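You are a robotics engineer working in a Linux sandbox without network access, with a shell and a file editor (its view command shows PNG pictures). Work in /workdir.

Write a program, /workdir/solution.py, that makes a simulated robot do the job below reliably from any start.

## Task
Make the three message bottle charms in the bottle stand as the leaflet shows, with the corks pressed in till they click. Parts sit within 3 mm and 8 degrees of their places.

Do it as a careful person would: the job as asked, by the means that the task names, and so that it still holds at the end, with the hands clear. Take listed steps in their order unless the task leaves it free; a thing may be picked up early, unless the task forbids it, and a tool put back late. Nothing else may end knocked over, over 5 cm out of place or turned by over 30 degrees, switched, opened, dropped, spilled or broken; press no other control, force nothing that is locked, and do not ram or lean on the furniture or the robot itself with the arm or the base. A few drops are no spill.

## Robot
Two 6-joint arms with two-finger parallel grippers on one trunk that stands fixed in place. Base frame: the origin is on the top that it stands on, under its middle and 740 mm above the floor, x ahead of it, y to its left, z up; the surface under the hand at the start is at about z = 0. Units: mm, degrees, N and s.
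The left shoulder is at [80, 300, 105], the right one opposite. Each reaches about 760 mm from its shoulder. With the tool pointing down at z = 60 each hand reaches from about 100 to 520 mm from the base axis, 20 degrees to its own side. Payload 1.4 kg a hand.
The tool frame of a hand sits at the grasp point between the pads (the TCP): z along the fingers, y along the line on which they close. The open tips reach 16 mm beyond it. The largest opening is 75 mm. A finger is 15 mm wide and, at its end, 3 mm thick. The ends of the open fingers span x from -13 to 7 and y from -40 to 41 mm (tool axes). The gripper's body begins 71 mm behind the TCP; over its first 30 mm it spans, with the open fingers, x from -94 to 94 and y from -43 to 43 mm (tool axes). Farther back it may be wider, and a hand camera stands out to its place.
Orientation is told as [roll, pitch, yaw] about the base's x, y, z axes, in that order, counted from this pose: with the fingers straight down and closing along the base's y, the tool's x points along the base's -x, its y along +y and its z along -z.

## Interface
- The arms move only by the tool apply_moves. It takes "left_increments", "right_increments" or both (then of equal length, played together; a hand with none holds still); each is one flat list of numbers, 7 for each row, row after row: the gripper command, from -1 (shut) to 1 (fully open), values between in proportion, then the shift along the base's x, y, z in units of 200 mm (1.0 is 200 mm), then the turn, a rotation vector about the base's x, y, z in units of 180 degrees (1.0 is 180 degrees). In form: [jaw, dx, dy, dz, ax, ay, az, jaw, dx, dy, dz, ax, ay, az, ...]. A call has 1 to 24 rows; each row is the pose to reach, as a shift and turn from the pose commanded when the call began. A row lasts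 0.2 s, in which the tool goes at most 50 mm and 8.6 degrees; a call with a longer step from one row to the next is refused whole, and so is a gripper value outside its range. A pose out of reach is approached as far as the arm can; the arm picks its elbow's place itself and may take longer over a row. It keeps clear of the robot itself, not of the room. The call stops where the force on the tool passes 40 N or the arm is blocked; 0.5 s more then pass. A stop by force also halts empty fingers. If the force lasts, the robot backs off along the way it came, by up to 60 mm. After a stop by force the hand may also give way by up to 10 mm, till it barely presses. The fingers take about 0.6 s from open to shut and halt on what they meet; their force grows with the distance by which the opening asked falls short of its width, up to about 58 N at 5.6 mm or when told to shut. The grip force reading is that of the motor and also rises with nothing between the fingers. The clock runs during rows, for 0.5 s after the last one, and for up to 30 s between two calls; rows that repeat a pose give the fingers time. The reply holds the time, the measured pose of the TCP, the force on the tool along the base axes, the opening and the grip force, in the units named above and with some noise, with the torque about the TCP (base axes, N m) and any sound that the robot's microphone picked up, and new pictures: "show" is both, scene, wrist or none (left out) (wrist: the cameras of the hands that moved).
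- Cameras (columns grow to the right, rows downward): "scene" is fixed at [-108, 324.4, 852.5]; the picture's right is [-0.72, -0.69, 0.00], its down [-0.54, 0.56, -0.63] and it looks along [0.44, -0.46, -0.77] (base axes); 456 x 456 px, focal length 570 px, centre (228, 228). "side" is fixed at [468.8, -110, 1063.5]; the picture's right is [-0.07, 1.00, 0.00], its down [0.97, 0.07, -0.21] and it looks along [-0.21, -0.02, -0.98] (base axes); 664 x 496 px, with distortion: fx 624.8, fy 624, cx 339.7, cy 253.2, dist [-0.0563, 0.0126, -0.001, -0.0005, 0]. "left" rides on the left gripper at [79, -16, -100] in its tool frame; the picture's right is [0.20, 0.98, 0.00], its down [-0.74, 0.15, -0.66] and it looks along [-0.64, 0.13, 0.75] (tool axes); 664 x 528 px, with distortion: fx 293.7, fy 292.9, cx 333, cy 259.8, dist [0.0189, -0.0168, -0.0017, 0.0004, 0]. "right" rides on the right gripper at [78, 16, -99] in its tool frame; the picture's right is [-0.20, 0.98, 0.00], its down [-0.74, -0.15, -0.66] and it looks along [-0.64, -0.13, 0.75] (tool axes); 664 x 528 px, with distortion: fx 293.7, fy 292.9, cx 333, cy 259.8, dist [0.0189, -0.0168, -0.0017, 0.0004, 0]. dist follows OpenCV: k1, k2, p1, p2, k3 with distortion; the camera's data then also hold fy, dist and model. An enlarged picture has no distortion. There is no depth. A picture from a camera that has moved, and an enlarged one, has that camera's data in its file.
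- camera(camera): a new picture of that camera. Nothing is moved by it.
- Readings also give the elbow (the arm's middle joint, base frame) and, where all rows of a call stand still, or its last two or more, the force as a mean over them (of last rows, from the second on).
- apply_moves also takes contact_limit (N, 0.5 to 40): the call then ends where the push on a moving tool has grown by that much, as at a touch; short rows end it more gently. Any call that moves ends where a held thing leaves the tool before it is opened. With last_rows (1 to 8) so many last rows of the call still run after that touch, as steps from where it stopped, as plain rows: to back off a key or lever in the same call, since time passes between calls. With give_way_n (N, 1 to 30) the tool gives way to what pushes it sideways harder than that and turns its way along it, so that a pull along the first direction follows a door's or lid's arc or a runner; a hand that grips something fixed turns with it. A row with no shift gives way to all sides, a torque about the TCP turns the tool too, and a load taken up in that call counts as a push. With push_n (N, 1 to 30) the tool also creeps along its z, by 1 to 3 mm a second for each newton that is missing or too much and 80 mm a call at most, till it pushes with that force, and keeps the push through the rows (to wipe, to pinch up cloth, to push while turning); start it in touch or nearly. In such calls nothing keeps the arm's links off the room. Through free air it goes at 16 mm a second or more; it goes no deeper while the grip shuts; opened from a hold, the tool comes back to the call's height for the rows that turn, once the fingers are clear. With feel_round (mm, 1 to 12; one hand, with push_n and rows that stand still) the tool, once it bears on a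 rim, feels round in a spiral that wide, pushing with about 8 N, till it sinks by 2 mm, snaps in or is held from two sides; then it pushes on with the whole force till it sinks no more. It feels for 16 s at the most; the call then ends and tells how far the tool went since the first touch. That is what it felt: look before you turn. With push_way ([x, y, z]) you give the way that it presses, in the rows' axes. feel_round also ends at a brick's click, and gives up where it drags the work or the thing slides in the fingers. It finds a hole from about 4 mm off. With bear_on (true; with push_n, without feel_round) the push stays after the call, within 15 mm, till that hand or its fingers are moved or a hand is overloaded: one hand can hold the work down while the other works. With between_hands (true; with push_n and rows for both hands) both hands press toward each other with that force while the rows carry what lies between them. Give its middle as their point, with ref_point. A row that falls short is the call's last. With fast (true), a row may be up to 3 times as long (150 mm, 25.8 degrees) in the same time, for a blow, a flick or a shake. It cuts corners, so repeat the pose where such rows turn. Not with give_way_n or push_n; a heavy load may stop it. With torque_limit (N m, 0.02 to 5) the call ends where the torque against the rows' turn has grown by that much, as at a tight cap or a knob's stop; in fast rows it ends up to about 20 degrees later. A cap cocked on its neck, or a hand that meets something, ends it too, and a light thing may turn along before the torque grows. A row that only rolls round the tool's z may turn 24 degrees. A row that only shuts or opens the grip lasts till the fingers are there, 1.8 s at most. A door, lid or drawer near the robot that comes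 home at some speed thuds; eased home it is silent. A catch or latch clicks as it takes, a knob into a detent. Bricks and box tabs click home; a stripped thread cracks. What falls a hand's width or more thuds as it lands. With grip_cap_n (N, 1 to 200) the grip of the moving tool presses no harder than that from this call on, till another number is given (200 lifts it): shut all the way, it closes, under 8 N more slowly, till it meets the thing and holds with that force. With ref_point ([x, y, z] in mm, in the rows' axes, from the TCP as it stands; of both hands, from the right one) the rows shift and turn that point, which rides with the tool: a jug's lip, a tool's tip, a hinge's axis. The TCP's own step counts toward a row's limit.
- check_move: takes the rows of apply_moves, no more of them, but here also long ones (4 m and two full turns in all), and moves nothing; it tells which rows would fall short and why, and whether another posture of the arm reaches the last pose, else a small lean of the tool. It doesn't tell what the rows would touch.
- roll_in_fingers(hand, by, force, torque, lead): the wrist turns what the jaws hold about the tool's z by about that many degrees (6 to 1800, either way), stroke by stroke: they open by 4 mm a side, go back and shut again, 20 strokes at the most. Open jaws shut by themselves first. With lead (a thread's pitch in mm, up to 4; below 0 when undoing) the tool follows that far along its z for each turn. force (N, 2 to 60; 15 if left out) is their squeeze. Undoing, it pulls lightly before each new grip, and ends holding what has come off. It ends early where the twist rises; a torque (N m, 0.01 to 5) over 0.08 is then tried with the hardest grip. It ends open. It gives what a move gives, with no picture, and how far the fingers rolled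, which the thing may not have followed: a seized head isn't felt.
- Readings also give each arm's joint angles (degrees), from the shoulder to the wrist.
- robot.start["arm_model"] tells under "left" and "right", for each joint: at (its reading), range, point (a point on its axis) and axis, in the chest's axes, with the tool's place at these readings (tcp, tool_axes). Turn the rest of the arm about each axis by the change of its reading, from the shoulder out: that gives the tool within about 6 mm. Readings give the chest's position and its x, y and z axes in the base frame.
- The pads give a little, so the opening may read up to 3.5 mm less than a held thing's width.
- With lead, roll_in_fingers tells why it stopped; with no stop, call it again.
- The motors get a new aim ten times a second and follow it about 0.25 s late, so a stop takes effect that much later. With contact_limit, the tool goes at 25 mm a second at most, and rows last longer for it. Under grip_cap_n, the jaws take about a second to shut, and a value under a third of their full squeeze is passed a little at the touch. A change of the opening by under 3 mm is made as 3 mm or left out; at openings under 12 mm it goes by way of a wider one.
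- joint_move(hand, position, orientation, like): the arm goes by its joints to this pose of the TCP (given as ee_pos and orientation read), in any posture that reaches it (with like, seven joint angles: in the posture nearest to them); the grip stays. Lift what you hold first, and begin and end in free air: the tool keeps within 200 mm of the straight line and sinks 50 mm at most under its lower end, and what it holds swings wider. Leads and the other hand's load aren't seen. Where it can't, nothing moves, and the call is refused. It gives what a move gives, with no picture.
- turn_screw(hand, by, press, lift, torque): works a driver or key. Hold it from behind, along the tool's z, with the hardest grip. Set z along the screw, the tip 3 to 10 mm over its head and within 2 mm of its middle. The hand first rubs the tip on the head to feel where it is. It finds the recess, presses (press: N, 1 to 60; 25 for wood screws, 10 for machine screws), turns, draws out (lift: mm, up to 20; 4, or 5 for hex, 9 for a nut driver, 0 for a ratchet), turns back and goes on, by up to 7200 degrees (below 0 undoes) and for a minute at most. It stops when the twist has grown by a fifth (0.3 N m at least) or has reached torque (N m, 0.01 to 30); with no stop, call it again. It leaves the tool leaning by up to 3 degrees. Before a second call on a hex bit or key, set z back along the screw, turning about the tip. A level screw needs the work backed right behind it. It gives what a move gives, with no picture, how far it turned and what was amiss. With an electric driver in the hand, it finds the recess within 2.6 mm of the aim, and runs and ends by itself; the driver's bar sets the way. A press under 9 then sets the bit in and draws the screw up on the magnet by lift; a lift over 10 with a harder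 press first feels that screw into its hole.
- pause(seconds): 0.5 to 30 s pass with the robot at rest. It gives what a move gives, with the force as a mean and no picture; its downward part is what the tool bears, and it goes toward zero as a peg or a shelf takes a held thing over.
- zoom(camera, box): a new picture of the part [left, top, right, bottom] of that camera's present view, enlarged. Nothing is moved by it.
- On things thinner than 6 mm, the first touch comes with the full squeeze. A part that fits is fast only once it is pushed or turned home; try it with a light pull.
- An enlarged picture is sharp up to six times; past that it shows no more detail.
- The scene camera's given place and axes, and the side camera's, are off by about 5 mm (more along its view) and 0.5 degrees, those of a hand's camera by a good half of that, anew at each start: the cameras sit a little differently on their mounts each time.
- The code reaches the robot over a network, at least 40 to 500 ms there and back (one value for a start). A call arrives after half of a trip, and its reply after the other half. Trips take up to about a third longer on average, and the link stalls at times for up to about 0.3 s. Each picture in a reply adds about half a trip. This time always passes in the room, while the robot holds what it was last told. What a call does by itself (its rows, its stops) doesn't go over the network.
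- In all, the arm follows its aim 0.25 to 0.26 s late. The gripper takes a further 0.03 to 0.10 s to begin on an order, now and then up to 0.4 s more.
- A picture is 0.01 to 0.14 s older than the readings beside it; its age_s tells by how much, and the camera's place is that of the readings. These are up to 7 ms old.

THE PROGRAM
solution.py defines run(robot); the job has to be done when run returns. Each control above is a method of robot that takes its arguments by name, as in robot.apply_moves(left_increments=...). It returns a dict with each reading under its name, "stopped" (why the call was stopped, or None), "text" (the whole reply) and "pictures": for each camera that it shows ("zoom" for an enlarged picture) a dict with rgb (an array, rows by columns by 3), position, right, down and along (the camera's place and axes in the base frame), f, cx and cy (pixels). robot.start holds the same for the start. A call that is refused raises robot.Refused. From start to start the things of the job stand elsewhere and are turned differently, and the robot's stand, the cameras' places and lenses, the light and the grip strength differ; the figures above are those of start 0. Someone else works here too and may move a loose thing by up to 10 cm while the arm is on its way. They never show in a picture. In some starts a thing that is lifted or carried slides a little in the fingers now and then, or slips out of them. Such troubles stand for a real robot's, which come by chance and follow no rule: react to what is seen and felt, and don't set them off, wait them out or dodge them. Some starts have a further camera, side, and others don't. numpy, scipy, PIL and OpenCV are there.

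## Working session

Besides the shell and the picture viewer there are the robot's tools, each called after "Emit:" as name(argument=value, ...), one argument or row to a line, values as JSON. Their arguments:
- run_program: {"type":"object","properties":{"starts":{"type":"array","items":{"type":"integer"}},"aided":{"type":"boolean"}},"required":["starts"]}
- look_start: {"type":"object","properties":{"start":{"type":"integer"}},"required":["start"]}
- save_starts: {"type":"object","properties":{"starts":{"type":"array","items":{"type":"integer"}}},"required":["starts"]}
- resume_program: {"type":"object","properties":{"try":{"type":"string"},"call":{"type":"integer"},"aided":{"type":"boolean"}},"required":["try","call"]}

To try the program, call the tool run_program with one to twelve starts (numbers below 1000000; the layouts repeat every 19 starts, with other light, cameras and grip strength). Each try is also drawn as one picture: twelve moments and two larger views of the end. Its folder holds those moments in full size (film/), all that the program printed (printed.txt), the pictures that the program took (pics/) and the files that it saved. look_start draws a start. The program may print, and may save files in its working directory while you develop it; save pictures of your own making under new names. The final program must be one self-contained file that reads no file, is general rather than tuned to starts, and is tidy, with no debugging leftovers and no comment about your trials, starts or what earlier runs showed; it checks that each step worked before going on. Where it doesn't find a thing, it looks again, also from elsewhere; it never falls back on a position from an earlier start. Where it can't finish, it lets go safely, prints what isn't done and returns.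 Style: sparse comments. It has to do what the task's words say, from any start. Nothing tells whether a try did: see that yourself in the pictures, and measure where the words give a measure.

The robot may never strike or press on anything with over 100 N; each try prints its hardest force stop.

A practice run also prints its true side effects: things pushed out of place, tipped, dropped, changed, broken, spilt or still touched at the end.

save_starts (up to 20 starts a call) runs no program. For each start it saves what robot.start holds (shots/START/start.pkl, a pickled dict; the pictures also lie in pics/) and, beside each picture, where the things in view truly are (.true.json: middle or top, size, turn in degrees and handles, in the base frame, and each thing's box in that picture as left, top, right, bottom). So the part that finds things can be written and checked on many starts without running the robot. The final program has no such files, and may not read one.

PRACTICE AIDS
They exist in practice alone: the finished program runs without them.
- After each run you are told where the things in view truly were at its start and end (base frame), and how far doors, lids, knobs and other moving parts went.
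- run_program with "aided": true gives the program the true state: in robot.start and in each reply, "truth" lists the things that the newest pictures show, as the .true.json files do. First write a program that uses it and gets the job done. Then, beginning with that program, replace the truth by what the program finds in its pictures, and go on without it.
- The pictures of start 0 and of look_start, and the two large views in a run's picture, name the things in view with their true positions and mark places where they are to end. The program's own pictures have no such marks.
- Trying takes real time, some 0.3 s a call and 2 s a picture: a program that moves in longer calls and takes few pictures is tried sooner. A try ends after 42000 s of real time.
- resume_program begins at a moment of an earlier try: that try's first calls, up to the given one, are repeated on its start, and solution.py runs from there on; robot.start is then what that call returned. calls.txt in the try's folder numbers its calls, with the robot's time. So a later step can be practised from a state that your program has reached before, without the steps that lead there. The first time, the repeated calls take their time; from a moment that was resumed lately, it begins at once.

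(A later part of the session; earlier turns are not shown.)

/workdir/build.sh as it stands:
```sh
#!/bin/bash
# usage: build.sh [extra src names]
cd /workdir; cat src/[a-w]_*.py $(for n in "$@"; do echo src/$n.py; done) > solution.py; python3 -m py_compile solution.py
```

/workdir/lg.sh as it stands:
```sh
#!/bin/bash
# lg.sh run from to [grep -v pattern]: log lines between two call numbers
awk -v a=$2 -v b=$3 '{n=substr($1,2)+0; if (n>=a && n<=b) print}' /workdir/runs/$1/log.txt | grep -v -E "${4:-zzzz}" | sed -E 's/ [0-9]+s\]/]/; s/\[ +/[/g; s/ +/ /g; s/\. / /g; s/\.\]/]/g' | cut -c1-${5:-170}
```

Emit:
run_program(
  starts=[374,393,412,431,450,469,488,507,526,545,564,583],
)

```text
start 374: the program ran to its end; ended at 471 s after 309 calls; force stops 0; side effects: none; picture: runs/055_start374/film.png
truly, at the start (base frame, mm): charm bottle middle [420.0, -13.0, 10.0], turned 89.0 degrees; pink glass pearl middle [223.0, -369.0, 7.0], turned -2.0 degrees; blue paper scroll middle [271.0, -566.0, 23.0], turned 58.0 degrees; charm bottle middle [382.0, 181.0, 10.0], turned 179.0 degrees; yellow glass pearl middle [288.0, -461.0, 15.0], turned 153.0 degrees; green paper scroll middle [225.0, -415.0, 23.0], turned 165.0 degrees; charm bottle middle [262.0, 120.0, 37.0], turned -113.0 degrees; teal glass pearl middle [240.0, -571.0, 15.0], turned -61.0 degrees; red paper scroll middle [237.0, -494.0, 23.0], turned -18.0 degrees; cork stopper middle [402.0, 86.0, 10.0], turned -101.0 degrees; cork stopper middle [466.0, -57.0, 10.0], turned 8.0 degrees; cork stopper middle [209.0, 125.0, 18.0], turned 39.0 degrees; bottle charm leaflet middle [521.0, -321.0, 133.0], turned -91.0 degrees; floral fabric middle [288.0, 280.0, 22.0], its own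 corners [[221.0, 370.0, 5.0], [161.0, 274.0, 0.0], [300.0, 191.0, 24.0], [410.0, 196.0, 1.0]], 23% lying open; bottle stand middle [217.0, -247.0, 11.0], turned -90.0 degrees; purple paper scroll middle [317.0, -527.0, 23.0], turned -90.0 degrees
truly, at the end (base frame, mm): charm bottle middle [217.0, -247.0, 41.0], turned -178.0 degrees; pink glass pearl middle [223.0, -369.0, 7.0], turned -2.0 degrees; blue paper scroll middle [271.0, -566.0, 23.0], turned 58.0 degrees; charm bottle middle [217.0, -303.0, 41.0], turned 123.0 degrees; yellow glass pearl middle [288.0, -461.0, 15.0], turned 153.0 degrees; green paper scroll middle [225.0, -415.0, 23.0], turned 165.0 degrees; charm bottle middle [217.0, -191.0, 41.0], turned -171.0 degrees; teal glass pearl middle [240.0, -571.0, 15.0], turned -61.0 degrees; red paper scroll middle [237.0, -494.0, 23.0], turned -18.0 degrees; cork stopper middle [402.0, 86.0, 10.0], turned -101.0 degrees; cork stopper middle [550.0, -102.0, 10.0], turned 114.0 degrees; cork stopper middle [209.0, 125.0, 18.0], turned 39.0 degrees; floral fabric middle [294.0, 277.0, 21.0], its own corners [[220.0, 370.0, 6.0], [161.0, 274.0, 0.0], [346.0, 174.0, 24.0], [430.0, 199.0, 0.0]], 23% lying open; bottle stand middle [217.0, -247.0, 11.0], turned -90.0 degrees; bottle charm leaflet middle [521.0, -321.0, 133.0], turned -91.0 degrees
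fabric 11 False
Not done: the left charm was not seen upright with its eyelet to the front.
Not done: the middle charm was not seen upright with its eyelet to the front.
Not done: the right charm was not seen upright with its eyelet to the front.

start 393: the program ran to its end; ended at 398 s after 256 calls; force stops 0; side effects: none; picture: runs/055_start393/film.png
truly, at the start (base frame, mm): charm bottle middle [420.0, -13.0, 10.0], turned 89.0 degrees; blue paper scroll middle [271.0, -566.0, 23.0], turned 58.0 degrees; charm bottle middle [382.0, 181.0, 10.0], turned 179.0 degrees; yellow glass pearl middle [288.0, -461.0, 15.0], turned 153.0 degrees; green paper scroll middle [225.0, -415.0, 23.0], turned 165.0 degrees; charm bottle middle [262.0, 120.0, 37.0], turned -113.0 degrees; teal glass pearl middle [240.0, -571.0, 15.0], turned -61.0 degrees; red paper scroll middle [237.0, -494.0, 23.0], turned -18.0 degrees; cork stopper middle [402.0, 86.0, 10.0], turned -101.0 degrees; cork stopper middle [466.0, -57.0, 10.0], turned 8.0 degrees; cork stopper middle [209.0, 125.0, 18.0], turned 39.0 degrees; bottle charm leaflet middle [521.0, -321.0, 133.0], turned -91.0 degrees; floral fabric middle [288.0, 280.0, 22.0], its own corners [[221.0, 370.0, 5.0], [161.0, 274.0, 0.0], [300.0, 191.0, 24.0], [410.0, 196.0, 1.0]], 23% lying open; bottle stand middle [217.0, -247.0, 11.0], turned -90.0 degrees; purple paper scroll middle [317.0, -527.0, 23.0], turned -90.0 degrees; scroll board middle [257.0, -502.0, 9.0], turned -90.0 degrees
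truly, at the end (base frame, mm): charm bottle middle [217.0, -247.0, 41.0], turned -142.0 degrees; blue paper scroll middle [271.0, -566.0, 23.0], turned 58.0 degrees; charm bottle middle [217.0, -303.0, 41.0], turned 123.0 degrees; yellow glass pearl middle [288.0, -461.0, 15.0], turned 153.0 degrees; green paper scroll middle [225.0, -415.0, 23.0], turned 165.0 degrees; charm bottle middle [217.0, -191.0, 41.0], turned -169.0 degrees; teal glass pearl middle [240.0, -571.0, 15.0], turned -61.0 degrees; red paper scroll middle [237.0, -494.0, 23.0], turned -18.0 degrees; cork stopper middle [402.0, 86.0, 10.0], turned -101.0 degrees; cork stopper middle [466.0, -57.0, 10.0], turned 8.0 degrees; cork stopper middle [209.0, 125.0, 18.0], turned 39.0 degrees; floral fabric middle [288.0, 280.0, 22.0], its own corners [[221.0, 370.0, 5.0], [161.0, 274.0, 0.0], [300.0, 190.0, 23.0], [411.0, 196.0, 2.0]], 23% lying open; bottle stand middle [217.0, -247.0, 11.0], turned -90.0 degrees; bottle charm leaflet middle [521.0, -321.0, 133.0], turned -91.0 degrees
Not done: the left charm was not seen upright with its eyelet to the front.
Not done: the middle charm was not seen upright with its eyelet to the front.
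Not done: the right charm was not seen upright with its eyelet to the front.

start 412: the program ran to its end; ended at 422 s after 268 calls; force stops 0; side effects: none; picture: runs/055_start412/film.png
truly, at the start (base frame, mm): charm bottle middle [420.0, -13.0, 10.0], turned 89.0 degrees; pink glass pearl middle [223.0, -369.0, 7.0], turned -2.0 degrees; blue paper scroll middle [271.0, -566.0, 23.0], turned 58.0 degrees; charm bottle middle [382.0, 181.0, 10.0], turned 179.0 degrees; yellow glass pearl middle [288.0, -461.0, 15.0], turned 153.0 degrees; green paper scroll middle [225.0, -415.0, 23.0], turned 165.0 degrees; charm bottle middle [262.0, 120.0, 37.0], turned -113.0 degrees; teal glass pearl middle [240.0, -571.0, 15.0], turned -61.0 degrees; red paper scroll middle [237.0, -494.0, 23.0], turned -18.0 degrees; cork stopper middle [402.0, 86.0, 10.0], turned -101.0 degrees; cork stopper middle [466.0, -57.0, 10.0], turned 8.0 degrees; cork stopper middle [209.0, 125.0, 18.0], turned 39.0 degrees; bottle charm leaflet middle [521.0, -321.0, 133.0], turned -91.0 degrees; floral fabric middle [288.0, 280.0, 22.0], its own corners [[221.0, 371.0, 6.0], [161.0, 274.0, 0.0], [300.0, 191.0, 23.0], [410.0, 196.0, 1.0]], 23% lying open; bottle stand middle [217.0, -247.0, 11.0], turned -90.0 degrees; purple paper scroll middle [317.0, -527.0, 23.0], turned -90.0 degrees
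truly, at the end (base frame, mm): charm bottle middle [217.0, -247.0, 41.0], turned -140.0 degrees; pink glass pearl middle [223.0, -369.0, 7.0], turned -2.0 degrees; blue paper scroll middle [271.0, -566.0, 23.0], turned 58.0 degrees; charm bottle middle [217.0, -303.0, 41.0], turned 150.0 degrees; yellow glass pearl middle [288.0, -461.0, 15.0], turned 153.0 degrees; green paper scroll middle [225.0, -415.0, 23.0], turned 165.0 degrees; charm bottle middle [217.0, -191.0, 41.0], turned -173.0 degrees; teal glass pearl middle [240.0, -571.0, 15.0], turned -61.0 degrees; red paper scroll middle [237.0, -494.0, 23.0], turned -18.0 degrees; cork stopper middle [402.0, 86.0, 10.0], turned -101.0 degrees; cork stopper middle [466.0, -57.0, 10.0], turned 8.0 degrees; cork stopper middle [209.0, 125.0, 18.0], turned 39.0 degrees; floral fabric middle [289.0, 281.0, 22.0], its own corners [[221.0, 371.0, 6.0], [161.0, 274.0, 0.0], [303.0, 187.0, 22.0], [418.0, 202.0, 1.0]], 23% lying open; bottle stand middle [217.0, -247.0, 11.0], turned -90.0 degrees; bottle charm leaflet middle [521.0, -321.0, 133.0], turned -91.0 degrees; black glass pearl middle [207.0, -477.0, 18.0], turned -90.0 degrees
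fabric 11 False
T202 install bottle 2 the bottle does not show where it was
Not done: the left charm was not seen upright with its eyelet to the front.
Not done: the middle charm was not seen upright with its eyelet to the front.
Not done: the right charm was not seen upright with its eyelet to the front.

start 431: the program ran to its end; ended at 481 s after 288 calls; force stops 0; side effects: none; picture: runs/055_start431/film.png
truly, at the start (base frame, mm): charm bottle middle [420.0, -13.0, 10.0], turned 89.0 degrees; blue paper scroll middle [271.0, -566.0, 23.0], turned 58.0 degrees; charm bottle middle [382.0, 181.0, 10.0], turned 179.0 degrees; yellow glass pearl middle [288.0, -461.0, 15.0], turned 153.0 degrees; green paper scroll middle [225.0, -415.0, 23.0], turned 165.0 degrees; charm bottle middle [262.0, 120.0, 37.0], turned -113.0 degrees; teal glass pearl middle [240.0, -571.0, 15.0], turned -61.0 degrees; red paper scroll middle [237.0, -494.0, 23.0], turned -18.0 degrees; cork stopper middle [402.0, 86.0, 10.0], turned -101.0 degrees; cork stopper middle [466.0, -57.0, 10.0], turned 8.0 degrees; cork stopper middle [209.0, 125.0, 18.0], turned 39.0 degrees; bottle charm leaflet middle [521.0, -321.0, 133.0], turned -91.0 degrees; floral fabric middle [288.0, 280.0, 22.0], its own corners [[220.0, 370.0, 5.0], [161.0, 274.0, 0.0], [300.0, 191.0, 24.0], [410.0, 196.0, 1.0]], 23% lying open; bottle stand middle [217.0, -247.0, 11.0], turned -90.0 degrees; purple paper scroll middle [317.0, -527.0, 23.0], turned -90.0 degrees; scroll board middle [257.0, -502.0, 9.0], turned -90.0 degrees
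truly, at the end (base frame, mm): charm bottle middle [217.0, -247.0, 41.0], turned -180.0 degrees; blue paper scroll middle [271.0, -566.0, 23.0], turned 58.0 degrees; charm bottle middle [217.0, -303.0, 41.0], turned 143.0 degrees; yellow glass pearl middle [288.0, -461.0, 15.0], turned 153.0 degrees; green paper scroll middle [225.0, -415.0, 23.0], turned 165.0 degrees; charm bottle middle [217.0, -191.0, 41.0], turned -174.0 degrees; teal glass pearl middle [240.0, -571.0, 15.0], turned -61.0 degrees; red paper scroll middle [237.0, -494.0, 23.0], turned -18.0 degrees; cork stopper middle [402.0, 86.0, 10.0], turned -101.0 degrees; cork stopper middle [466.0, -57.0, 10.0], turned 8.0 degrees; cork stopper middle [209.0, 125.0, 18.0], turned 39.0 degrees; floral fabric middle [293.0, 277.0, 21.0], its own corners [[221.0, 370.0, 6.0], [161.0, 274.0, 0.0], [344.0, 174.0, 26.0], [430.0, 200.0, 0.0]], 23% lying open; bottle stand middle [217.0, -247.0, 11.0], turned -90.0 degrees; bottle charm leaflet middle [521.0, -321.0, 133.0], turned -91.0 degrees; black glass pearl middle [207.0, -477.0, 18.0], turned -90.0 degrees
fabric 11 False
Not done: the left charm was not seen upright with its eyelet to the front.
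Not done: the middle charm was not seen upright with its eyelet to the front.
Not done: the right charm was not seen upright with its eyelet to the front.

start 450: the program ran to its end; ended at 516 s after 291 calls; force stops 0; side effects: none; picture: runs/055_start450/film.png
truly, at the start (base frame, mm): charm bottle middle [420.0, -13.0, 10.0], turned 89.0 degrees; pink glass pearl middle [223.0, -369.0, 7.0], turned -2.0 degrees; blue paper scroll middle [271.0, -566.0, 23.0], turned 58.0 degrees; charm bottle middle [382.0, 181.0, 10.0], turned 179.0 degrees; yellow glass pearl middle [288.0, -461.0, 15.0], turned 153.0 degrees; green paper scroll middle [225.0, -415.0, 23.0], turned 165.0 degrees; charm bottle middle [262.0, 120.0, 37.0], turned -113.0 degrees; teal glass pearl middle [240.0, -571.0, 15.0], turned -61.0 degrees; red paper scroll middle [237.0, -494.0, 23.0], turned -18.0 degrees; cork stopper middle [402.0, 86.0, 10.0], turned -101.0 degrees; cork stopper middle [466.0, -57.0, 10.0], turned 8.0 degrees; cork stopper middle [209.0, 125.0, 18.0], turned 39.0 degrees; bottle charm leaflet middle [521.0, -321.0, 133.0], turned -91.0 degrees; floral fabric middle [288.0, 280.0, 22.0], its own corners [[221.0, 371.0, 6.0], [161.0, 274.0, 0.0], [300.0, 191.0, 23.0], [410.0, 196.0, 1.0]], 23% lying open; bottle stand middle [217.0, -247.0, 11.0], turned -90.0 degrees; purple paper scroll middle [317.0, -527.0, 23.0], turned -90.0 degrees
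truly, at the end (base frame, mm): charm bottle middle [217.0, -247.0, 41.0], turned 175.0 degrees; pink glass pearl middle [223.0, -369.0, 7.0], turned -2.0 degrees; blue paper scroll middle [271.0, -566.0, 23.0], turned 58.0 degrees; charm bottle middle [217.0, -303.0, 41.0], turned 115.0 degrees; yellow glass pearl middle [288.0, -461.0, 15.0], turned 153.0 degrees; green paper scroll middle [225.0, -415.0, 23.0], turned 165.0 degrees; charm bottle middle [217.0, -191.0, 41.0], turned -169.0 degrees; teal glass pearl middle [240.0, -571.0, 15.0], turned -61.0 degrees; red paper scroll middle [237.0, -494.0, 23.0], turned -18.0 degrees; cork stopper middle [402.0, 86.0, 10.0], turned -101.0 degrees; cork stopper middle [466.0, -57.0, 10.0], turned 8.0 degrees; cork stopper middle [209.0, 125.0, 18.0], turned 39.0 degrees; floral fabric middle [294.0, 279.0, 22.0], its own corners [[221.0, 371.0, 6.0], [161.0, 274.0, 0.0], [337.0, 171.0, 23.0], [438.0, 210.0, 1.0]], 24% lying open; bottle stand middle [217.0, -247.0, 11.0], turned -90.0 degrees; bottle charm leaflet middle [521.0, -321.0, 133.0], turned -91.0 degrees
fabric 11 False
fabric 22 False
Not done: the left charm was not seen upright with its eyelet to the front.
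Not done: the middle charm was not seen upright with its eyelet to the front.
Not done: the right charm was not seen upright with its eyelet to the front.

start 469: the program ran to its end; ended at 514 s after 287 calls; force stops 0; side effects: none; picture: runs/055_start469/film.png
truly, at the start (base frame, mm): charm bottle middle [420.0, -13.0, 10.0], turned 89.0 degrees; pink glass pearl middle [223.0, -369.0, 7.0], turned -2.0 degrees; blue paper scroll middle [271.0, -566.0, 23.0], turned 58.0 degrees; charm bottle middle [382.0, 181.0, 10.0], turned 179.0 degrees; yellow glass pearl middle [288.0, -461.0, 15.0], turned 153.0 degrees; green paper scroll middle [225.0, -415.0, 23.0], turned 165.0 degrees; charm bottle middle [262.0, 120.0, 37.0], turned -113.0 degrees; teal glass pearl middle [240.0, -571.0, 15.0], turned -61.0 degrees; red paper scroll middle [237.0, -494.0, 23.0], turned -18.0 degrees; cork stopper middle [402.0, 86.0, 10.0], turned -101.0 degrees; cork stopper middle [466.0, -57.0, 10.0], turned 8.0 degrees; cork stopper middle [209.0, 125.0, 18.0], turned 39.0 degrees; bottle charm leaflet middle [521.0, -321.0, 133.0], turned -91.0 degrees; floral fabric middle [288.0, 280.0, 22.0], its own corners [[221.0, 371.0, 5.0], [161.0, 274.0, 0.0], [300.0, 191.0, 23.0], [410.0, 196.0, 1.0]], 23% lying open; bottle stand middle [217.0, -247.0, 11.0], turned -90.0 degrees; purple paper scroll middle [317.0, -527.0, 23.0], turned -90.0 degrees
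truly, at the end (base frame, mm): charm bottle middle [217.0, -247.0, 41.0], turned 175.0 degrees; pink glass pearl middle [223.0, -369.0, 7.0], turned -2.0 degrees; blue paper scroll middle [271.0, -566.0, 23.0], turned 58.0 degrees; charm bottle middle [217.0, -303.0, 41.0], turned 145.0 degrees; yellow glass pearl middle [288.0, -461.0, 15.0], turned 153.0 degrees; green paper scroll middle [225.0, -415.0, 23.0], turned 165.0 degrees; charm bottle middle [217.0, -191.0, 41.0], turned -172.0 degrees; teal glass pearl middle [240.0, -571.0, 15.0], turned -61.0 degrees; red paper scroll middle [237.0, -494.0, 23.0], turned -18.0 degrees; cork stopper middle [402.0, 86.0, 10.0], turned -101.0 degrees; cork stopper middle [466.0, -57.0, 10.0], turned 8.0 degrees; cork stopper middle [209.0, 125.0, 18.0], turned 39.0 degrees; floral fabric middle [289.0, 280.0, 22.0], its own corners [[221.0, 370.0, 6.0], [161.0, 274.0, 0.0], [302.0, 187.0, 22.0], [417.0, 201.0, 1.0]], 23% lying open; bottle stand middle [217.0, -247.0, 11.0], turned -90.0 degrees; bottle charm leaflet middle [521.0, -321.0, 133.0], turned -91.0 degrees
fabric 11 False
T224 install bottle 2 the bottle does not show where it was
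Not done: the left charm was not seen upright with its eyelet to the front.
Not done: the middle charm was not seen upright with its eyelet to the front.
Not done: the right charm was not seen upright with its eyelet to the front.

start 488: the program ran to its end; ended at 425 s after 246 calls; force stops 0; side effects: none; picture: runs/055_start488/film.png
truly, at the start (base frame, mm): charm bottle middle [420.0, -13.0, 10.0], turned 89.0 degrees; pink glass pearl middle [223.0, -369.0, 7.0], turned -2.0 degrees; blue paper scroll middle [271.0, -566.0, 23.0], turned 58.0 degrees; charm bottle middle [382.0, 181.0, 10.0], turned 179.0 degrees; yellow glass pearl middle [288.0, -461.0, 15.0], turned 153.0 degrees; green paper scroll middle [225.0, -415.0, 23.0], turned 165.0 degrees; charm bottle middle [262.0, 120.0, 37.0], turned -113.0 degrees; teal glass pearl middle [240.0, -571.0, 15.0], turned -61.0 degrees; red paper scroll middle [237.0, -494.0, 23.0], turned -18.0 degrees; cork stopper middle [402.0, 86.0, 10.0], turned -101.0 degrees; cork stopper middle [466.0, -57.0, 10.0], turned 8.0 degrees; cork stopper middle [209.0, 125.0, 18.0], turned 39.0 degrees; bottle charm leaflet middle [521.0, -321.0, 133.0], turned -91.0 degrees; floral fabric middle [288.0, 280.0, 22.0], its own corners [[221.0, 370.0, 6.0], [161.0, 274.0, 0.0], [300.0, 191.0, 24.0], [410.0, 196.0, 1.0]], 23% lying open; bottle stand middle [217.0, -247.0, 11.0], turned -90.0 degrees; purple paper scroll middle [317.0, -527.0, 23.0], turned -90.0 degrees
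truly, at the end (base frame, mm): charm bottle middle [217.0, -247.0, 41.0], turned -141.0 degrees; pink glass pearl middle [223.0, -369.0, 7.0], turned -2.0 degrees; blue paper scroll middle [271.0, -566.0, 23.0], turned 58.0 degrees; charm bottle middle [217.0, -303.0, 41.0], turned 115.0 degrees; yellow glass pearl middle [288.0, -461.0, 15.0], turned 153.0 degrees; green paper scroll middle [225.0, -415.0, 23.0], turned 165.0 degrees; charm bottle middle [217.0, -191.0, 41.0], turned -171.0 degrees; teal glass pearl middle [240.0, -571.0, 15.0], turned -61.0 degrees; red paper scroll middle [237.0, -494.0, 23.0], turned -18.0 degrees; cork stopper middle [402.0, 86.0, 10.0], turned -101.0 degrees; cork stopper middle [466.0, -57.0, 10.0], turned 8.0 degrees; cork stopper middle [209.0, 125.0, 18.0], turned 39.0 degrees; floral fabric middle [289.0, 280.0, 22.0], its own corners [[221.0, 370.0, 6.0], [161.0, 274.0, 0.0], [302.0, 187.0, 22.0], [419.0, 200.0, 2.0]], 23% lying open; bottle stand middle [217.0, -247.0, 11.0], turned -90.0 degrees; bottle charm leaflet middle [521.0, -321.0, 133.0], turned -91.0 degrees; black glass pearl middle [207.0, -477.0, 18.0], turned -90.0 degrees
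fabric 10 False
Not done: the left charm was not seen upright with its eyelet to the front.
Not done: the middle charm was not seen upright with its eyelet to the front.
Not done: the right charm was not seen upright with its eyelet to the front.

start 507: the program ran to its end; ended at 455 s after 254 calls; force stops 0; side effects: none; picture: runs/055_start507/film.png
truly, at the start (base frame, mm): charm bottle middle [420.0, -13.0, 10.0], turned 89.0 degrees; pink glass pearl middle [223.0, -369.0, 7.0], turned -2.0 degrees; blue paper scroll middle [271.0, -566.0, 23.0], turned 58.0 degrees; charm bottle middle [382.0, 181.0, 10.0], turned 179.0 degrees; yellow glass pearl middle [288.0, -461.0, 15.0], turned 153.0 degrees; green paper scroll middle [225.0, -415.0, 23.0], turned 165.0 degrees; charm bottle middle [262.0, 120.0, 37.0], turned -113.0 degrees; teal glass pearl middle [240.0, -571.0, 15.0], turned -61.0 degrees; red paper scroll middle [237.0, -494.0, 23.0], turned -18.0 degrees; cork stopper middle [402.0, 86.0, 10.0], turned -101.0 degrees; cork stopper middle [466.0, -57.0, 10.0], turned 8.0 degrees; cork stopper middle [209.0, 125.0, 18.0], turned 39.0 degrees; bottle charm leaflet middle [521.0, -321.0, 133.0], turned -91.0 degrees; floral fabric middle [288.0, 280.0, 22.0], its own corners [[221.0, 370.0, 5.0], [161.0, 274.0, 0.0], [300.0, 191.0, 24.0], [410.0, 196.0, 1.0]], 23% lying open; bottle stand middle [217.0, -247.0, 11.0], turned -90.0 degrees; purple paper scroll middle [317.0, -527.0, 23.0], turned -90.0 degrees
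truly, at the end (base frame, mm): charm bottle middle [217.0, -247.0, 41.0], turned 175.0 degrees; pink glass pearl middle [223.0, -369.0, 7.0], turned -2.0 degrees; blue paper scroll middle [271.0, -566.0, 23.0], turned 58.0 degrees; charm bottle middle [217.0, -303.0, 41.0], turned 113.0 degrees; yellow glass pearl middle [288.0, -461.0, 15.0], turned 153.0 degrees; green paper scroll middle [225.0, -415.0, 23.0], turned 165.0 degrees; charm bottle middle [217.0, -191.0, 41.0], turned -173.0 degrees; teal glass pearl middle [240.0, -571.0, 15.0], turned -61.0 degrees; red paper scroll middle [237.0, -494.0, 23.0], turned -18.0 degrees; cork stopper middle [402.0, 86.0, 10.0], turned -101.0 degrees; cork stopper middle [466.0, -57.0, 10.0], turned 8.0 degrees; cork stopper middle [209.0, 125.0, 18.0], turned 39.0 degrees; floral fabric middle [288.0, 280.0, 22.0], its own corners [[221.0, 370.0, 5.0], [161.0, 274.0, 0.0], [301.0, 190.0, 23.0], [411.0, 196.0, 2.0]], 23% lying open; bottle stand middle [217.0, -247.0, 11.0], turned -90.0 degrees; bottle charm leaflet middle [521.0, -321.0, 133.0], turned -91.0 degrees; black glass pearl middle [207.0, -477.0, 18.0], turned -90.0 degrees
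Not done: the left charm was not seen upright with its eyelet to the front.
Not done: the middle charm was not seen upright with its eyelet to the front.
Not done: the right charm was not seen upright with its eyelet to the front.

start 526: the program ran to its end; ended at 386 s after 251 calls; force stops 0; side effects: none; picture: runs/055_start526/film.png
truly, at the start (base frame, mm): charm bottle middle [420.0, -13.0, 10.0], turned 89.0 degrees; pink glass pearl middle [223.0, -369.0, 7.0], turned -2.0 degrees; blue paper scroll middle [271.0, -566.0, 23.0], turned 58.0 degrees; charm bottle middle [382.0, 181.0, 10.0], turned 179.0 degrees; yellow glass pearl middle [288.0, -461.0, 15.0], turned 153.0 degrees; green paper scroll middle [225.0, -415.0, 23.0], turned 165.0 degrees; charm bottle middle [262.0, 120.0, 37.0], turned -113.0 degrees; teal glass pearl middle [240.0, -571.0, 15.0], turned -61.0 degrees; red paper scroll middle [237.0, -494.0, 23.0], turned -18.0 degrees; cork stopper middle [402.0, 86.0, 10.0], turned -101.0 degrees; cork stopper middle [466.0, -57.0, 10.0], turned 8.0 degrees; cork stopper middle [209.0, 125.0, 18.0], turned 39.0 degrees; bottle charm leaflet middle [521.0, -321.0, 133.0], turned -91.0 degrees; floral fabric middle [288.0, 280.0, 22.0], its own corners [[221.0, 370.0, 5.0], [161.0, 274.0, 0.0], [300.0, 191.0, 24.0], [410.0, 196.0, 1.0]], 23% lying open; bottle stand middle [217.0, -247.0, 11.0], turned -90.0 degrees; purple paper scroll middle [317.0, -527.0, 23.0], turned -90.0 degrees
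truly, at the end (base frame, mm): charm bottle middle [217.0, -247.0, 41.0], turned -179.0 degrees; pink glass pearl middle [223.0, -369.0, 7.0], turned -2.0 degrees; blue paper scroll middle [271.0, -566.0, 23.0], turned 58.0 degrees; charm bottle middle [217.0, -303.0, 41.0], turned 122.0 degrees; yellow glass pearl middle [288.0, -461.0, 15.0], turned 153.0 degrees; green paper scroll middle [225.0, -415.0, 23.0], turned 165.0 degrees; charm bottle middle [217.0, -191.0, 41.0], turned -168.0 degrees; teal glass pearl middle [240.0, -571.0, 15.0], turned -61.0 degrees; red paper scroll middle [237.0, -494.0, 23.0], turned -18.0 degrees; cork stopper middle [402.0, 86.0, 10.0], turned -101.0 degrees; cork stopper middle [466.0, -57.0, 10.0], turned 8.0 degrees; cork stopper middle [209.0, 125.0, 18.0], turned 39.0 degrees; floral fabric middle [288.0, 280.0, 22.0], its own corners [[221.0, 370.0, 5.0], [161.0, 274.0, 0.0], [300.0, 190.0, 23.0], [411.0, 196.0, 2.0]], 23% lying open; bottle stand middle [217.0, -247.0, 11.0], turned -90.0 degrees; bottle charm leaflet middle [521.0, -321.0, 133.0], turned -91.0 degrees
Not done: the left charm was not seen upright with its eyelet to the front.
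Not done: the middle charm was not seen upright with its eyelet to the front.
Not done: the right charm was not seen upright with its eyelet to the front.

start 545: the program ran to its end; ended at 467 s after 303 calls; force stops 0; side effects: none; picture: runs/055_start545/film.png
truly, at the start (base frame, mm): charm bottle middle [420.0, -13.0, 10.0], turned 89.0 degrees; pink glass pearl middle [223.0, -369.0, 7.0], turned -2.0 degrees; blue paper scroll middle [271.0, -566.0, 23.0], turned 58.0 degrees; charm bottle middle [382.0, 181.0, 10.0], turned 179.0 degrees; yellow glass pearl middle [288.0, -461.0, 15.0], turned 153.0 degrees; green paper scroll middle [225.0, -415.0, 23.0], turned 165.0 degrees; charm bottle middle [262.0, 120.0, 37.0], turned -113.0 degrees; teal glass pearl middle [240.0, -571.0, 15.0], turned -61.0 degrees; red paper scroll middle [237.0, -494.0, 23.0], turned -18.0 degrees; cork stopper middle [402.0, 86.0, 10.0], turned -101.0 degrees; cork stopper middle [466.0, -57.0, 10.0], turned 8.0 degrees; cork stopper middle [209.0, 125.0, 18.0], turned 39.0 degrees; bottle charm leaflet middle [521.0, -321.0, 133.0], turned -91.0 degrees; floral fabric middle [288.0, 280.0, 22.0], its own corners [[221.0, 371.0, 5.0], [161.0, 274.0, 0.0], [300.0, 191.0, 23.0], [410.0, 196.0, 1.0]], 23% lying open; bottle stand middle [217.0, -247.0, 11.0], turned -90.0 degrees; purple paper scroll middle [317.0, -527.0, 23.0], turned -90.0 degrees
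truly, at the end (base frame, mm): charm bottle middle [217.0, -247.0, 41.0], turned -177.0 degrees; pink glass pearl middle [223.0, -369.0, 7.0], turned -2.0 degrees; blue paper scroll middle [271.0, -566.0, 23.0], turned 58.0 degrees; charm bottle middle [217.0, -303.0, 41.0], turned 114.0 degrees; yellow glass pearl middle [288.0, -461.0, 15.0], turned 153.0 degrees; green paper scroll middle [225.0, -415.0, 23.0], turned 165.0 degrees; charm bottle middle [217.0, -191.0, 41.0], turned -172.0 degrees; teal glass pearl middle [240.0, -571.0, 15.0], turned -61.0 degrees; red paper scroll middle [237.0, -494.0, 23.0], turned -18.0 degrees; cork stopper middle [402.0, 86.0, 10.0], turned -101.0 degrees; cork stopper middle [466.0, -57.0, 10.0], turned 8.0 degrees; cork stopper middle [209.0, 125.0, 18.0], turned 39.0 degrees; floral fabric middle [295.0, 278.0, 21.0], its own corners [[221.0, 370.0, 6.0], [161.0, 274.0, 0.0], [336.0, 169.0, 25.0], [442.0, 211.0, 1.0]], 24% lying open; bottle stand middle [217.0, -247.0, 11.0], turned -90.0 degrees; bottle charm leaflet middle [521.0, -321.0, 133.0], turned -91.0 degrees
fabric 11 False
fabric 22 False
Not done: the left charm was not seen upright with its eyelet to the front.
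Not done: the middle charm was not seen upright with its eyelet to the front.
Not done: the right charm was not seen upright with its eyelet to the front.

start 564: the program ran to its end; ended at 465 s after 242 calls; force stops 0; side effects: none; picture: runs/055_start564/film.png
truly, at the start (base frame, mm): charm bottle middle [420.0, -13.0, 10.0], turned 89.0 degrees; blue paper scroll middle [271.0, -566.0, 23.0], turned 58.0 degrees; charm bottle middle [382.0, 181.0, 10.0], turned 179.0 degrees; yellow glass pearl middle [288.0, -461.0, 15.0], turned 153.0 degrees; green paper scroll middle [225.0, -415.0, 23.0], turned 165.0 degrees; charm bottle middle [262.0, 120.0, 37.0], turned -113.0 degrees; teal glass pearl middle [240.0, -571.0, 15.0], turned -61.0 degrees; red paper scroll middle [237.0, -494.0, 23.0], turned -18.0 degrees; cork stopper middle [402.0, 86.0, 10.0], turned -101.0 degrees; cork stopper middle [466.0, -57.0, 10.0], turned 8.0 degrees; cork stopper middle [209.0, 125.0, 18.0], turned 39.0 degrees; bottle charm leaflet middle [521.0, -321.0, 133.0], turned -91.0 degrees; floral fabric middle [288.0, 280.0, 22.0], its own corners [[221.0, 371.0, 6.0], [161.0, 274.0, 0.0], [300.0, 191.0, 24.0], [410.0, 196.0, 1.0]], 23% lying open; bottle stand middle [217.0, -247.0, 11.0], turned -90.0 degrees; purple paper scroll middle [317.0, -527.0, 23.0], turned -90.0 degrees; scroll board middle [257.0, -502.0, 9.0], turned -90.0 degrees
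truly, at the end (base frame, mm): charm bottle middle [217.0, -247.0, 41.0], turned -141.0 degrees; blue paper scroll middle [271.0, -566.0, 23.0], turned 58.0 degrees; charm bottle middle [217.0, -303.0, 41.0], turned 122.0 degrees; yellow glass pearl middle [288.0, -461.0, 15.0], turned 153.0 degrees; green paper scroll middle [225.0, -415.0, 23.0], turned 165.0 degrees; charm bottle middle [217.0, -191.0, 41.0], turned -172.0 degrees; teal glass pearl middle [240.0, -571.0, 15.0], turned -61.0 degrees; red paper scroll middle [237.0, -494.0, 23.0], turned -18.0 degrees; cork stopper middle [402.0, 86.0, 10.0], turned -101.0 degrees; cork stopper middle [466.0, -57.0, 10.0], turned 8.0 degrees; cork stopper middle [209.0, 125.0, 18.0], turned 39.0 degrees; floral fabric middle [289.0, 280.0, 22.0], its own corners [[221.0, 370.0, 6.0], [161.0, 274.0, 0.0], [302.0, 186.0, 22.0], [416.0, 201.0, 2.0]], 24% lying open; bottle stand middle [217.0, -247.0, 11.0], turned -90.0 degrees; bottle charm leaflet middle [521.0, -321.0, 133.0], turned -91.0 degrees
fabric 11 False
Not done: the left charm was not seen upright with its eyelet to the front.
Not done: the middle charm was not seen upright with its eyelet to the front.
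Not done: the right charm was not seen upright with its eyelet to the front.

start 583: the program ran to its end; ended at 436 s after 250 calls; force stops 0; side effects: none; picture: runs/055_start583/film.png
truly, at the start (base frame, mm): charm bottle middle [420.0, -13.0, 10.0], turned 89.0 degrees; pink glass pearl middle [223.0, -369.0, 7.0], turned -2.0 degrees; blue paper scroll middle [271.0, -566.0, 23.0], turned 58.0 degrees; charm bottle middle [382.0, 181.0, 10.0], turned 179.0 degrees; yellow glass pearl middle [288.0, -461.0, 15.0], turned 153.0 degrees; green paper scroll middle [225.0, -415.0, 23.0], turned 165.0 degrees; charm bottle middle [262.0, 120.0, 37.0], turned -113.0 degrees; teal glass pearl middle [240.0, -571.0, 15.0], turned -61.0 degrees; red paper scroll middle [237.0, -494.0, 23.0], turned -18.0 degrees; cork stopper middle [402.0, 86.0, 10.0], turned -101.0 degrees; cork stopper middle [466.0, -57.0, 10.0], turned 8.0 degrees; cork stopper middle [209.0, 125.0, 18.0], turned 39.0 degrees; bottle charm leaflet middle [521.0, -321.0, 133.0], turned -91.0 degrees; floral fabric middle [288.0, 280.0, 22.0], its own corners [[221.0, 370.0, 5.0], [161.0, 274.0, 0.0], [300.0, 191.0, 24.0], [410.0, 196.0, 1.0]], 23% lying open; bottle stand middle [217.0, -247.0, 11.0], turned -90.0 degrees; purple paper scroll middle [317.0, -527.0, 23.0], turned -90.0 degrees
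truly, at the end (base frame, mm): charm bottle middle [217.0, -247.0, 41.0], turned -141.0 degrees; pink glass pearl middle [223.0, -369.0, 7.0], turned -2.0 degrees; blue paper scroll middle [271.0, -566.0, 23.0], turned 58.0 degrees; charm bottle middle [217.0, -303.0, 41.0], turned 123.0 degrees; yellow glass pearl middle [288.0, -461.0, 15.0], turned 153.0 degrees; green paper scroll middle [225.0, -415.0, 23.0], turned 165.0 degrees; charm bottle middle [217.0, -191.0, 41.0], turned -171.0 degrees; teal glass pearl middle [240.0, -571.0, 15.0], turned -61.0 degrees; red paper scroll middle [237.0, -494.0, 23.0], turned -18.0 degrees; cork stopper middle [402.0, 86.0, 10.0], turned -101.0 degrees; cork stopper middle [466.0, -57.0, 10.0], turned 8.0 degrees; cork stopper middle [209.0, 125.0, 18.0], turned 39.0 degrees; floral fabric middle [289.0, 281.0, 22.0], its own corners [[221.0, 370.0, 6.0], [161.0, 274.0, 0.0], [302.0, 188.0, 22.0], [412.0, 202.0, 1.0]], 24% lying open; bottle stand middle [217.0, -247.0, 11.0], turned -90.0 degrees; bottle charm leaflet middle [521.0, -321.0, 133.0], turned -91.0 degrees
fabric 11 False
Not done: the left charm was not seen upright with its eyelet to the front.
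Not done: the middle charm was not seen upright with its eyelet to the front.
Not done: the right charm was not seen upright with its eyelet to the front.
```

```bash
cd /workdir; ./lg.sh 055_start412 178 225 "command|NOT f|TEXT" 150 | head -50; echo; ./lg.sh 055_start469 200 240 "line|command|NOT f|TEXT" 150 | head -40
```

```text
[179] line left left [0.06 -0.66 3.96] 0.39 F [-1.5 -0.4 1.5] w 35.0
[180] line left left [0.6 -0.81 0.95] 0.39 F [-0.2 -0.8 0.4] w 35.0
[181] line left left [-0.45 -0 0.57] 0.30 F [-0.4 0.3 1.2] w 35.0
[182] line left left [-1.04 0.38 -0.31] 0.21 F [0 -0.1 1.3] w 35.0
[183] jaw 0 {'grip_cap_n': 35} 19.0 33.8
[185] line left left [0 1.15 -0.93] 0.39 F [0 -0.4 -0.9] w 19.0
[186] look v73 left [-30 26 -4 67 0 56] ['bo'] inno [1.08 0.03]
[186] same place? [1.89 0.39]
[186] LIFT alone fab 23
[188] look v74 left [-56 55 -54 75 2 -85] ['bo'] inno [2.1 0.19]
[189] gauge f40 bottle [302 -173.9 56.7] [-0.91 -0.41 0.01] q0.61 at [19.4 -0.2 10.4] ax [1 0.01 -0.02] 
[190] line left left [0.81 1.94 -2.27] 0.74 F [4.7 -7.4 1.6] w 19.0
[191] line left left [-0.54 -1.14 6.3 ] 0.31 F [-1.3 1.4 -0.6] w 19.0
[192] line left left [-0.27 -0.51 0.6 ] 0.31 F [1.2 -0.1 -0.4] w 19.0
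[193] line left left [0.08 -0.37 0.8 ] 0.31 F [0.7 -0.6 1.7] w 19.0
[194] jaw 27.5 {} 27.0 0.1
[196] look v76 left [-56 55 -54 74 2 -87] ['bo'] inno [1 0.1]
[197] follow f41 bottle [303.9 -186.5 10.2] [-0.89 -0.45 0.01] 
[197] seated [304 -186.5 9.9] 
[197] PLAN bottle [304 -186 10] [-0.89 -0.46 0 ] right up cost 67 at [5.4 -0 11.2] lean -52 open 33.5 fab 337 9s
[199] jaw 33.5 {} 35.0 0.1
[201] look v78 right [21 -24 52 24 -6 -2] ['bo'] inno [0.3 0.19]
[202] NOFOLLOW f42 bottle [304 -186.5 9.9] [-0.89 -0.46 0 ] 
[202] TROUBLE install bottle 2 the bottle does not show where it was
[203] BEGIN install bottle 2 clock 335.5
[205] look v80 right [26 14 5 81 -13 -81] ['bo', 'st'] inno [0.56 0.15]
[208] look v82 right [19 17 2 85 -21 -91] ['bo', 'st'] inno [0.78 0.08]
[211] look v84 right [27 -18 13 82 -2 -60] ['bo', 'st'] inno [0.85 0.2 ]
[212] seen f45 bottle [350.1 -266.9 8 ] [-0.38 0.93 0.02] q0.82 c0.79 m0.018 k1.0 
[212] seated [349.3 -267.5 9.9] 
[214] look v86 right [42 20 15 82 27 -105] ['bo', 'sc', 'st'] inno [0.48 0.09]
[215] seen f46 bottle [349.1 -268 9.4] [-0.37 0.93 0 ] q0.75 c0.89 m0.013 k1.0 
[215] seated [349.3 -267.8 9.9] 
[215] PLAN bottle [349 -268 10] [-0.37 0.93 0 ] right up cost 46 at [13.8 0 22.6] lean 56 open 33.5 fab 289 2s
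[216] jaw 33.5 {} 35.0 0.1
[218] look v88 right [36 15 24 63 32 -72] ['st'] inno [0.92 0.08]
[219] follow f47 bottle [349.2 -268.2 9.4] [-0.36 0.93 0.01] 
[219] seated [349.2 -268.3 9.9] 
[220] line right left [0.22 1.43 1.76] 0.31 F [-0.4 -0.5 1.1] w 35.0
[221] line right left [0.15 -0.1 0.55] 0.38 F [-0.3 0.6 -0.3] w 35.0
[222] line right left [0.49 0.28 0.44] 0.29 F [-0.5 0.3 0.2] w 35.0
[223] line right left [0.3 -0.21 -0.07] 0.31 F [0.4 0 0.2] w 35.0
[224] jaw 0 {'grip_cap_n': 35} 19.4 32.9

[205] jaw 0 {'grip_cap_n': 35} 19.0 34.7
[208] look v78 left [-31 25 -3 66 -0 56] ['bo'] inno [0.25 0.08]
[208] same place? [1.73 0.61]
[208] LIFT alone fab 22
[210] look v79 left [-56 56 -54 75 2 -85] ['bo'] inno [1.1 0.15]
[211] gauge f42 bottle [300.5 -175.6 53.4] [-0.91 -0.42 0.01] q0.61 at [19.8 -0.5 10 ] ax [1 0.01 -0.02] 
[216] jaw 27.5 {} 27.0 0.1
[218] look v81 left [-57 57 -57 76 2 -86] ['bo'] inno [0.68 0.07]
[219] follow f43 bottle [304.7 -186.9 10.6] [-0.9 -0.44 0.01] 
[219] seated [304.9 -186.9 10 ] 
[219] PLAN bottle [305 -187 10] [-0.9 -0.44 0 ] right up cost 63 at [5.4 0 11.2] lean -52 open 33.5 fab 340 6s
[221] jaw 33.5 {} 32.5 0.1
[223] look v83 right [21 -24 53 23 -5 -1] ['bo'] inno [0.36 0.15]
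[224] NOFOLLOW f44 bottle [304.9 -186.9 10 ] [-0.9 -0.44 0 ] 
[224] TROUBLE install bottle 2 the bottle does not show where it was
[225] BEGIN install bottle 2 clock 412.7
[227] look v85 right [-22 12 32 71 -36 80] ['bo', 'st'] inno [0.59 0.05]
[230] look v87 right [-14 18 18 85 -27 107] ['bo', 'st'] inno [0.52 0.12]
[233] look v89 right [31 -19 13 83 8 75] ['bo', 'sc', 'st'] inno [0.48 0.21]
[234] seen f47 bottle [393 -142.4 7.7] [-0.9 -0.44 -0.01] q0.65 c0.81 m0.010 k1.0 
[234] seated [391.1 -142.1 10 ] 
[236] look v91 right [23 26 -14 84 10 100] ['sc', 'st'] inno [1.32 0.25]
[237] seen f48 bottle [391.4 -142.8 9.4] [-0.9 -0.44 -0 ] q0.77 c0.69 m0.021 k1.0 
[237] seated [391.4 -142.5 9.9] 
[237] PLAN bottle [391 -143 10] [-0.9 -0.44 0 ] right up cost 54 at [-3.3 0 17.9] lean -52 open 33.5 fab 300 2s
[238] jaw 33.5 {} 32.5 0.0
[240] look v93 right [23 -3 38 18 -4 1] ['bo'] inno [0.62 0.1 ]
```

```bash
cd /workdir; cp -r src bak/c12b; ./build.sh; python3 wrapl.py; cp solution.py bak/final2.py; wc solution.py; cat src/w_run.py; ./build.sh x_dev x_exp
```

```text
  2513  15775 124705 solution.py


def run(robot):
    job = Job(robot)
    job.attempt(job.work)
    job.finish()
```

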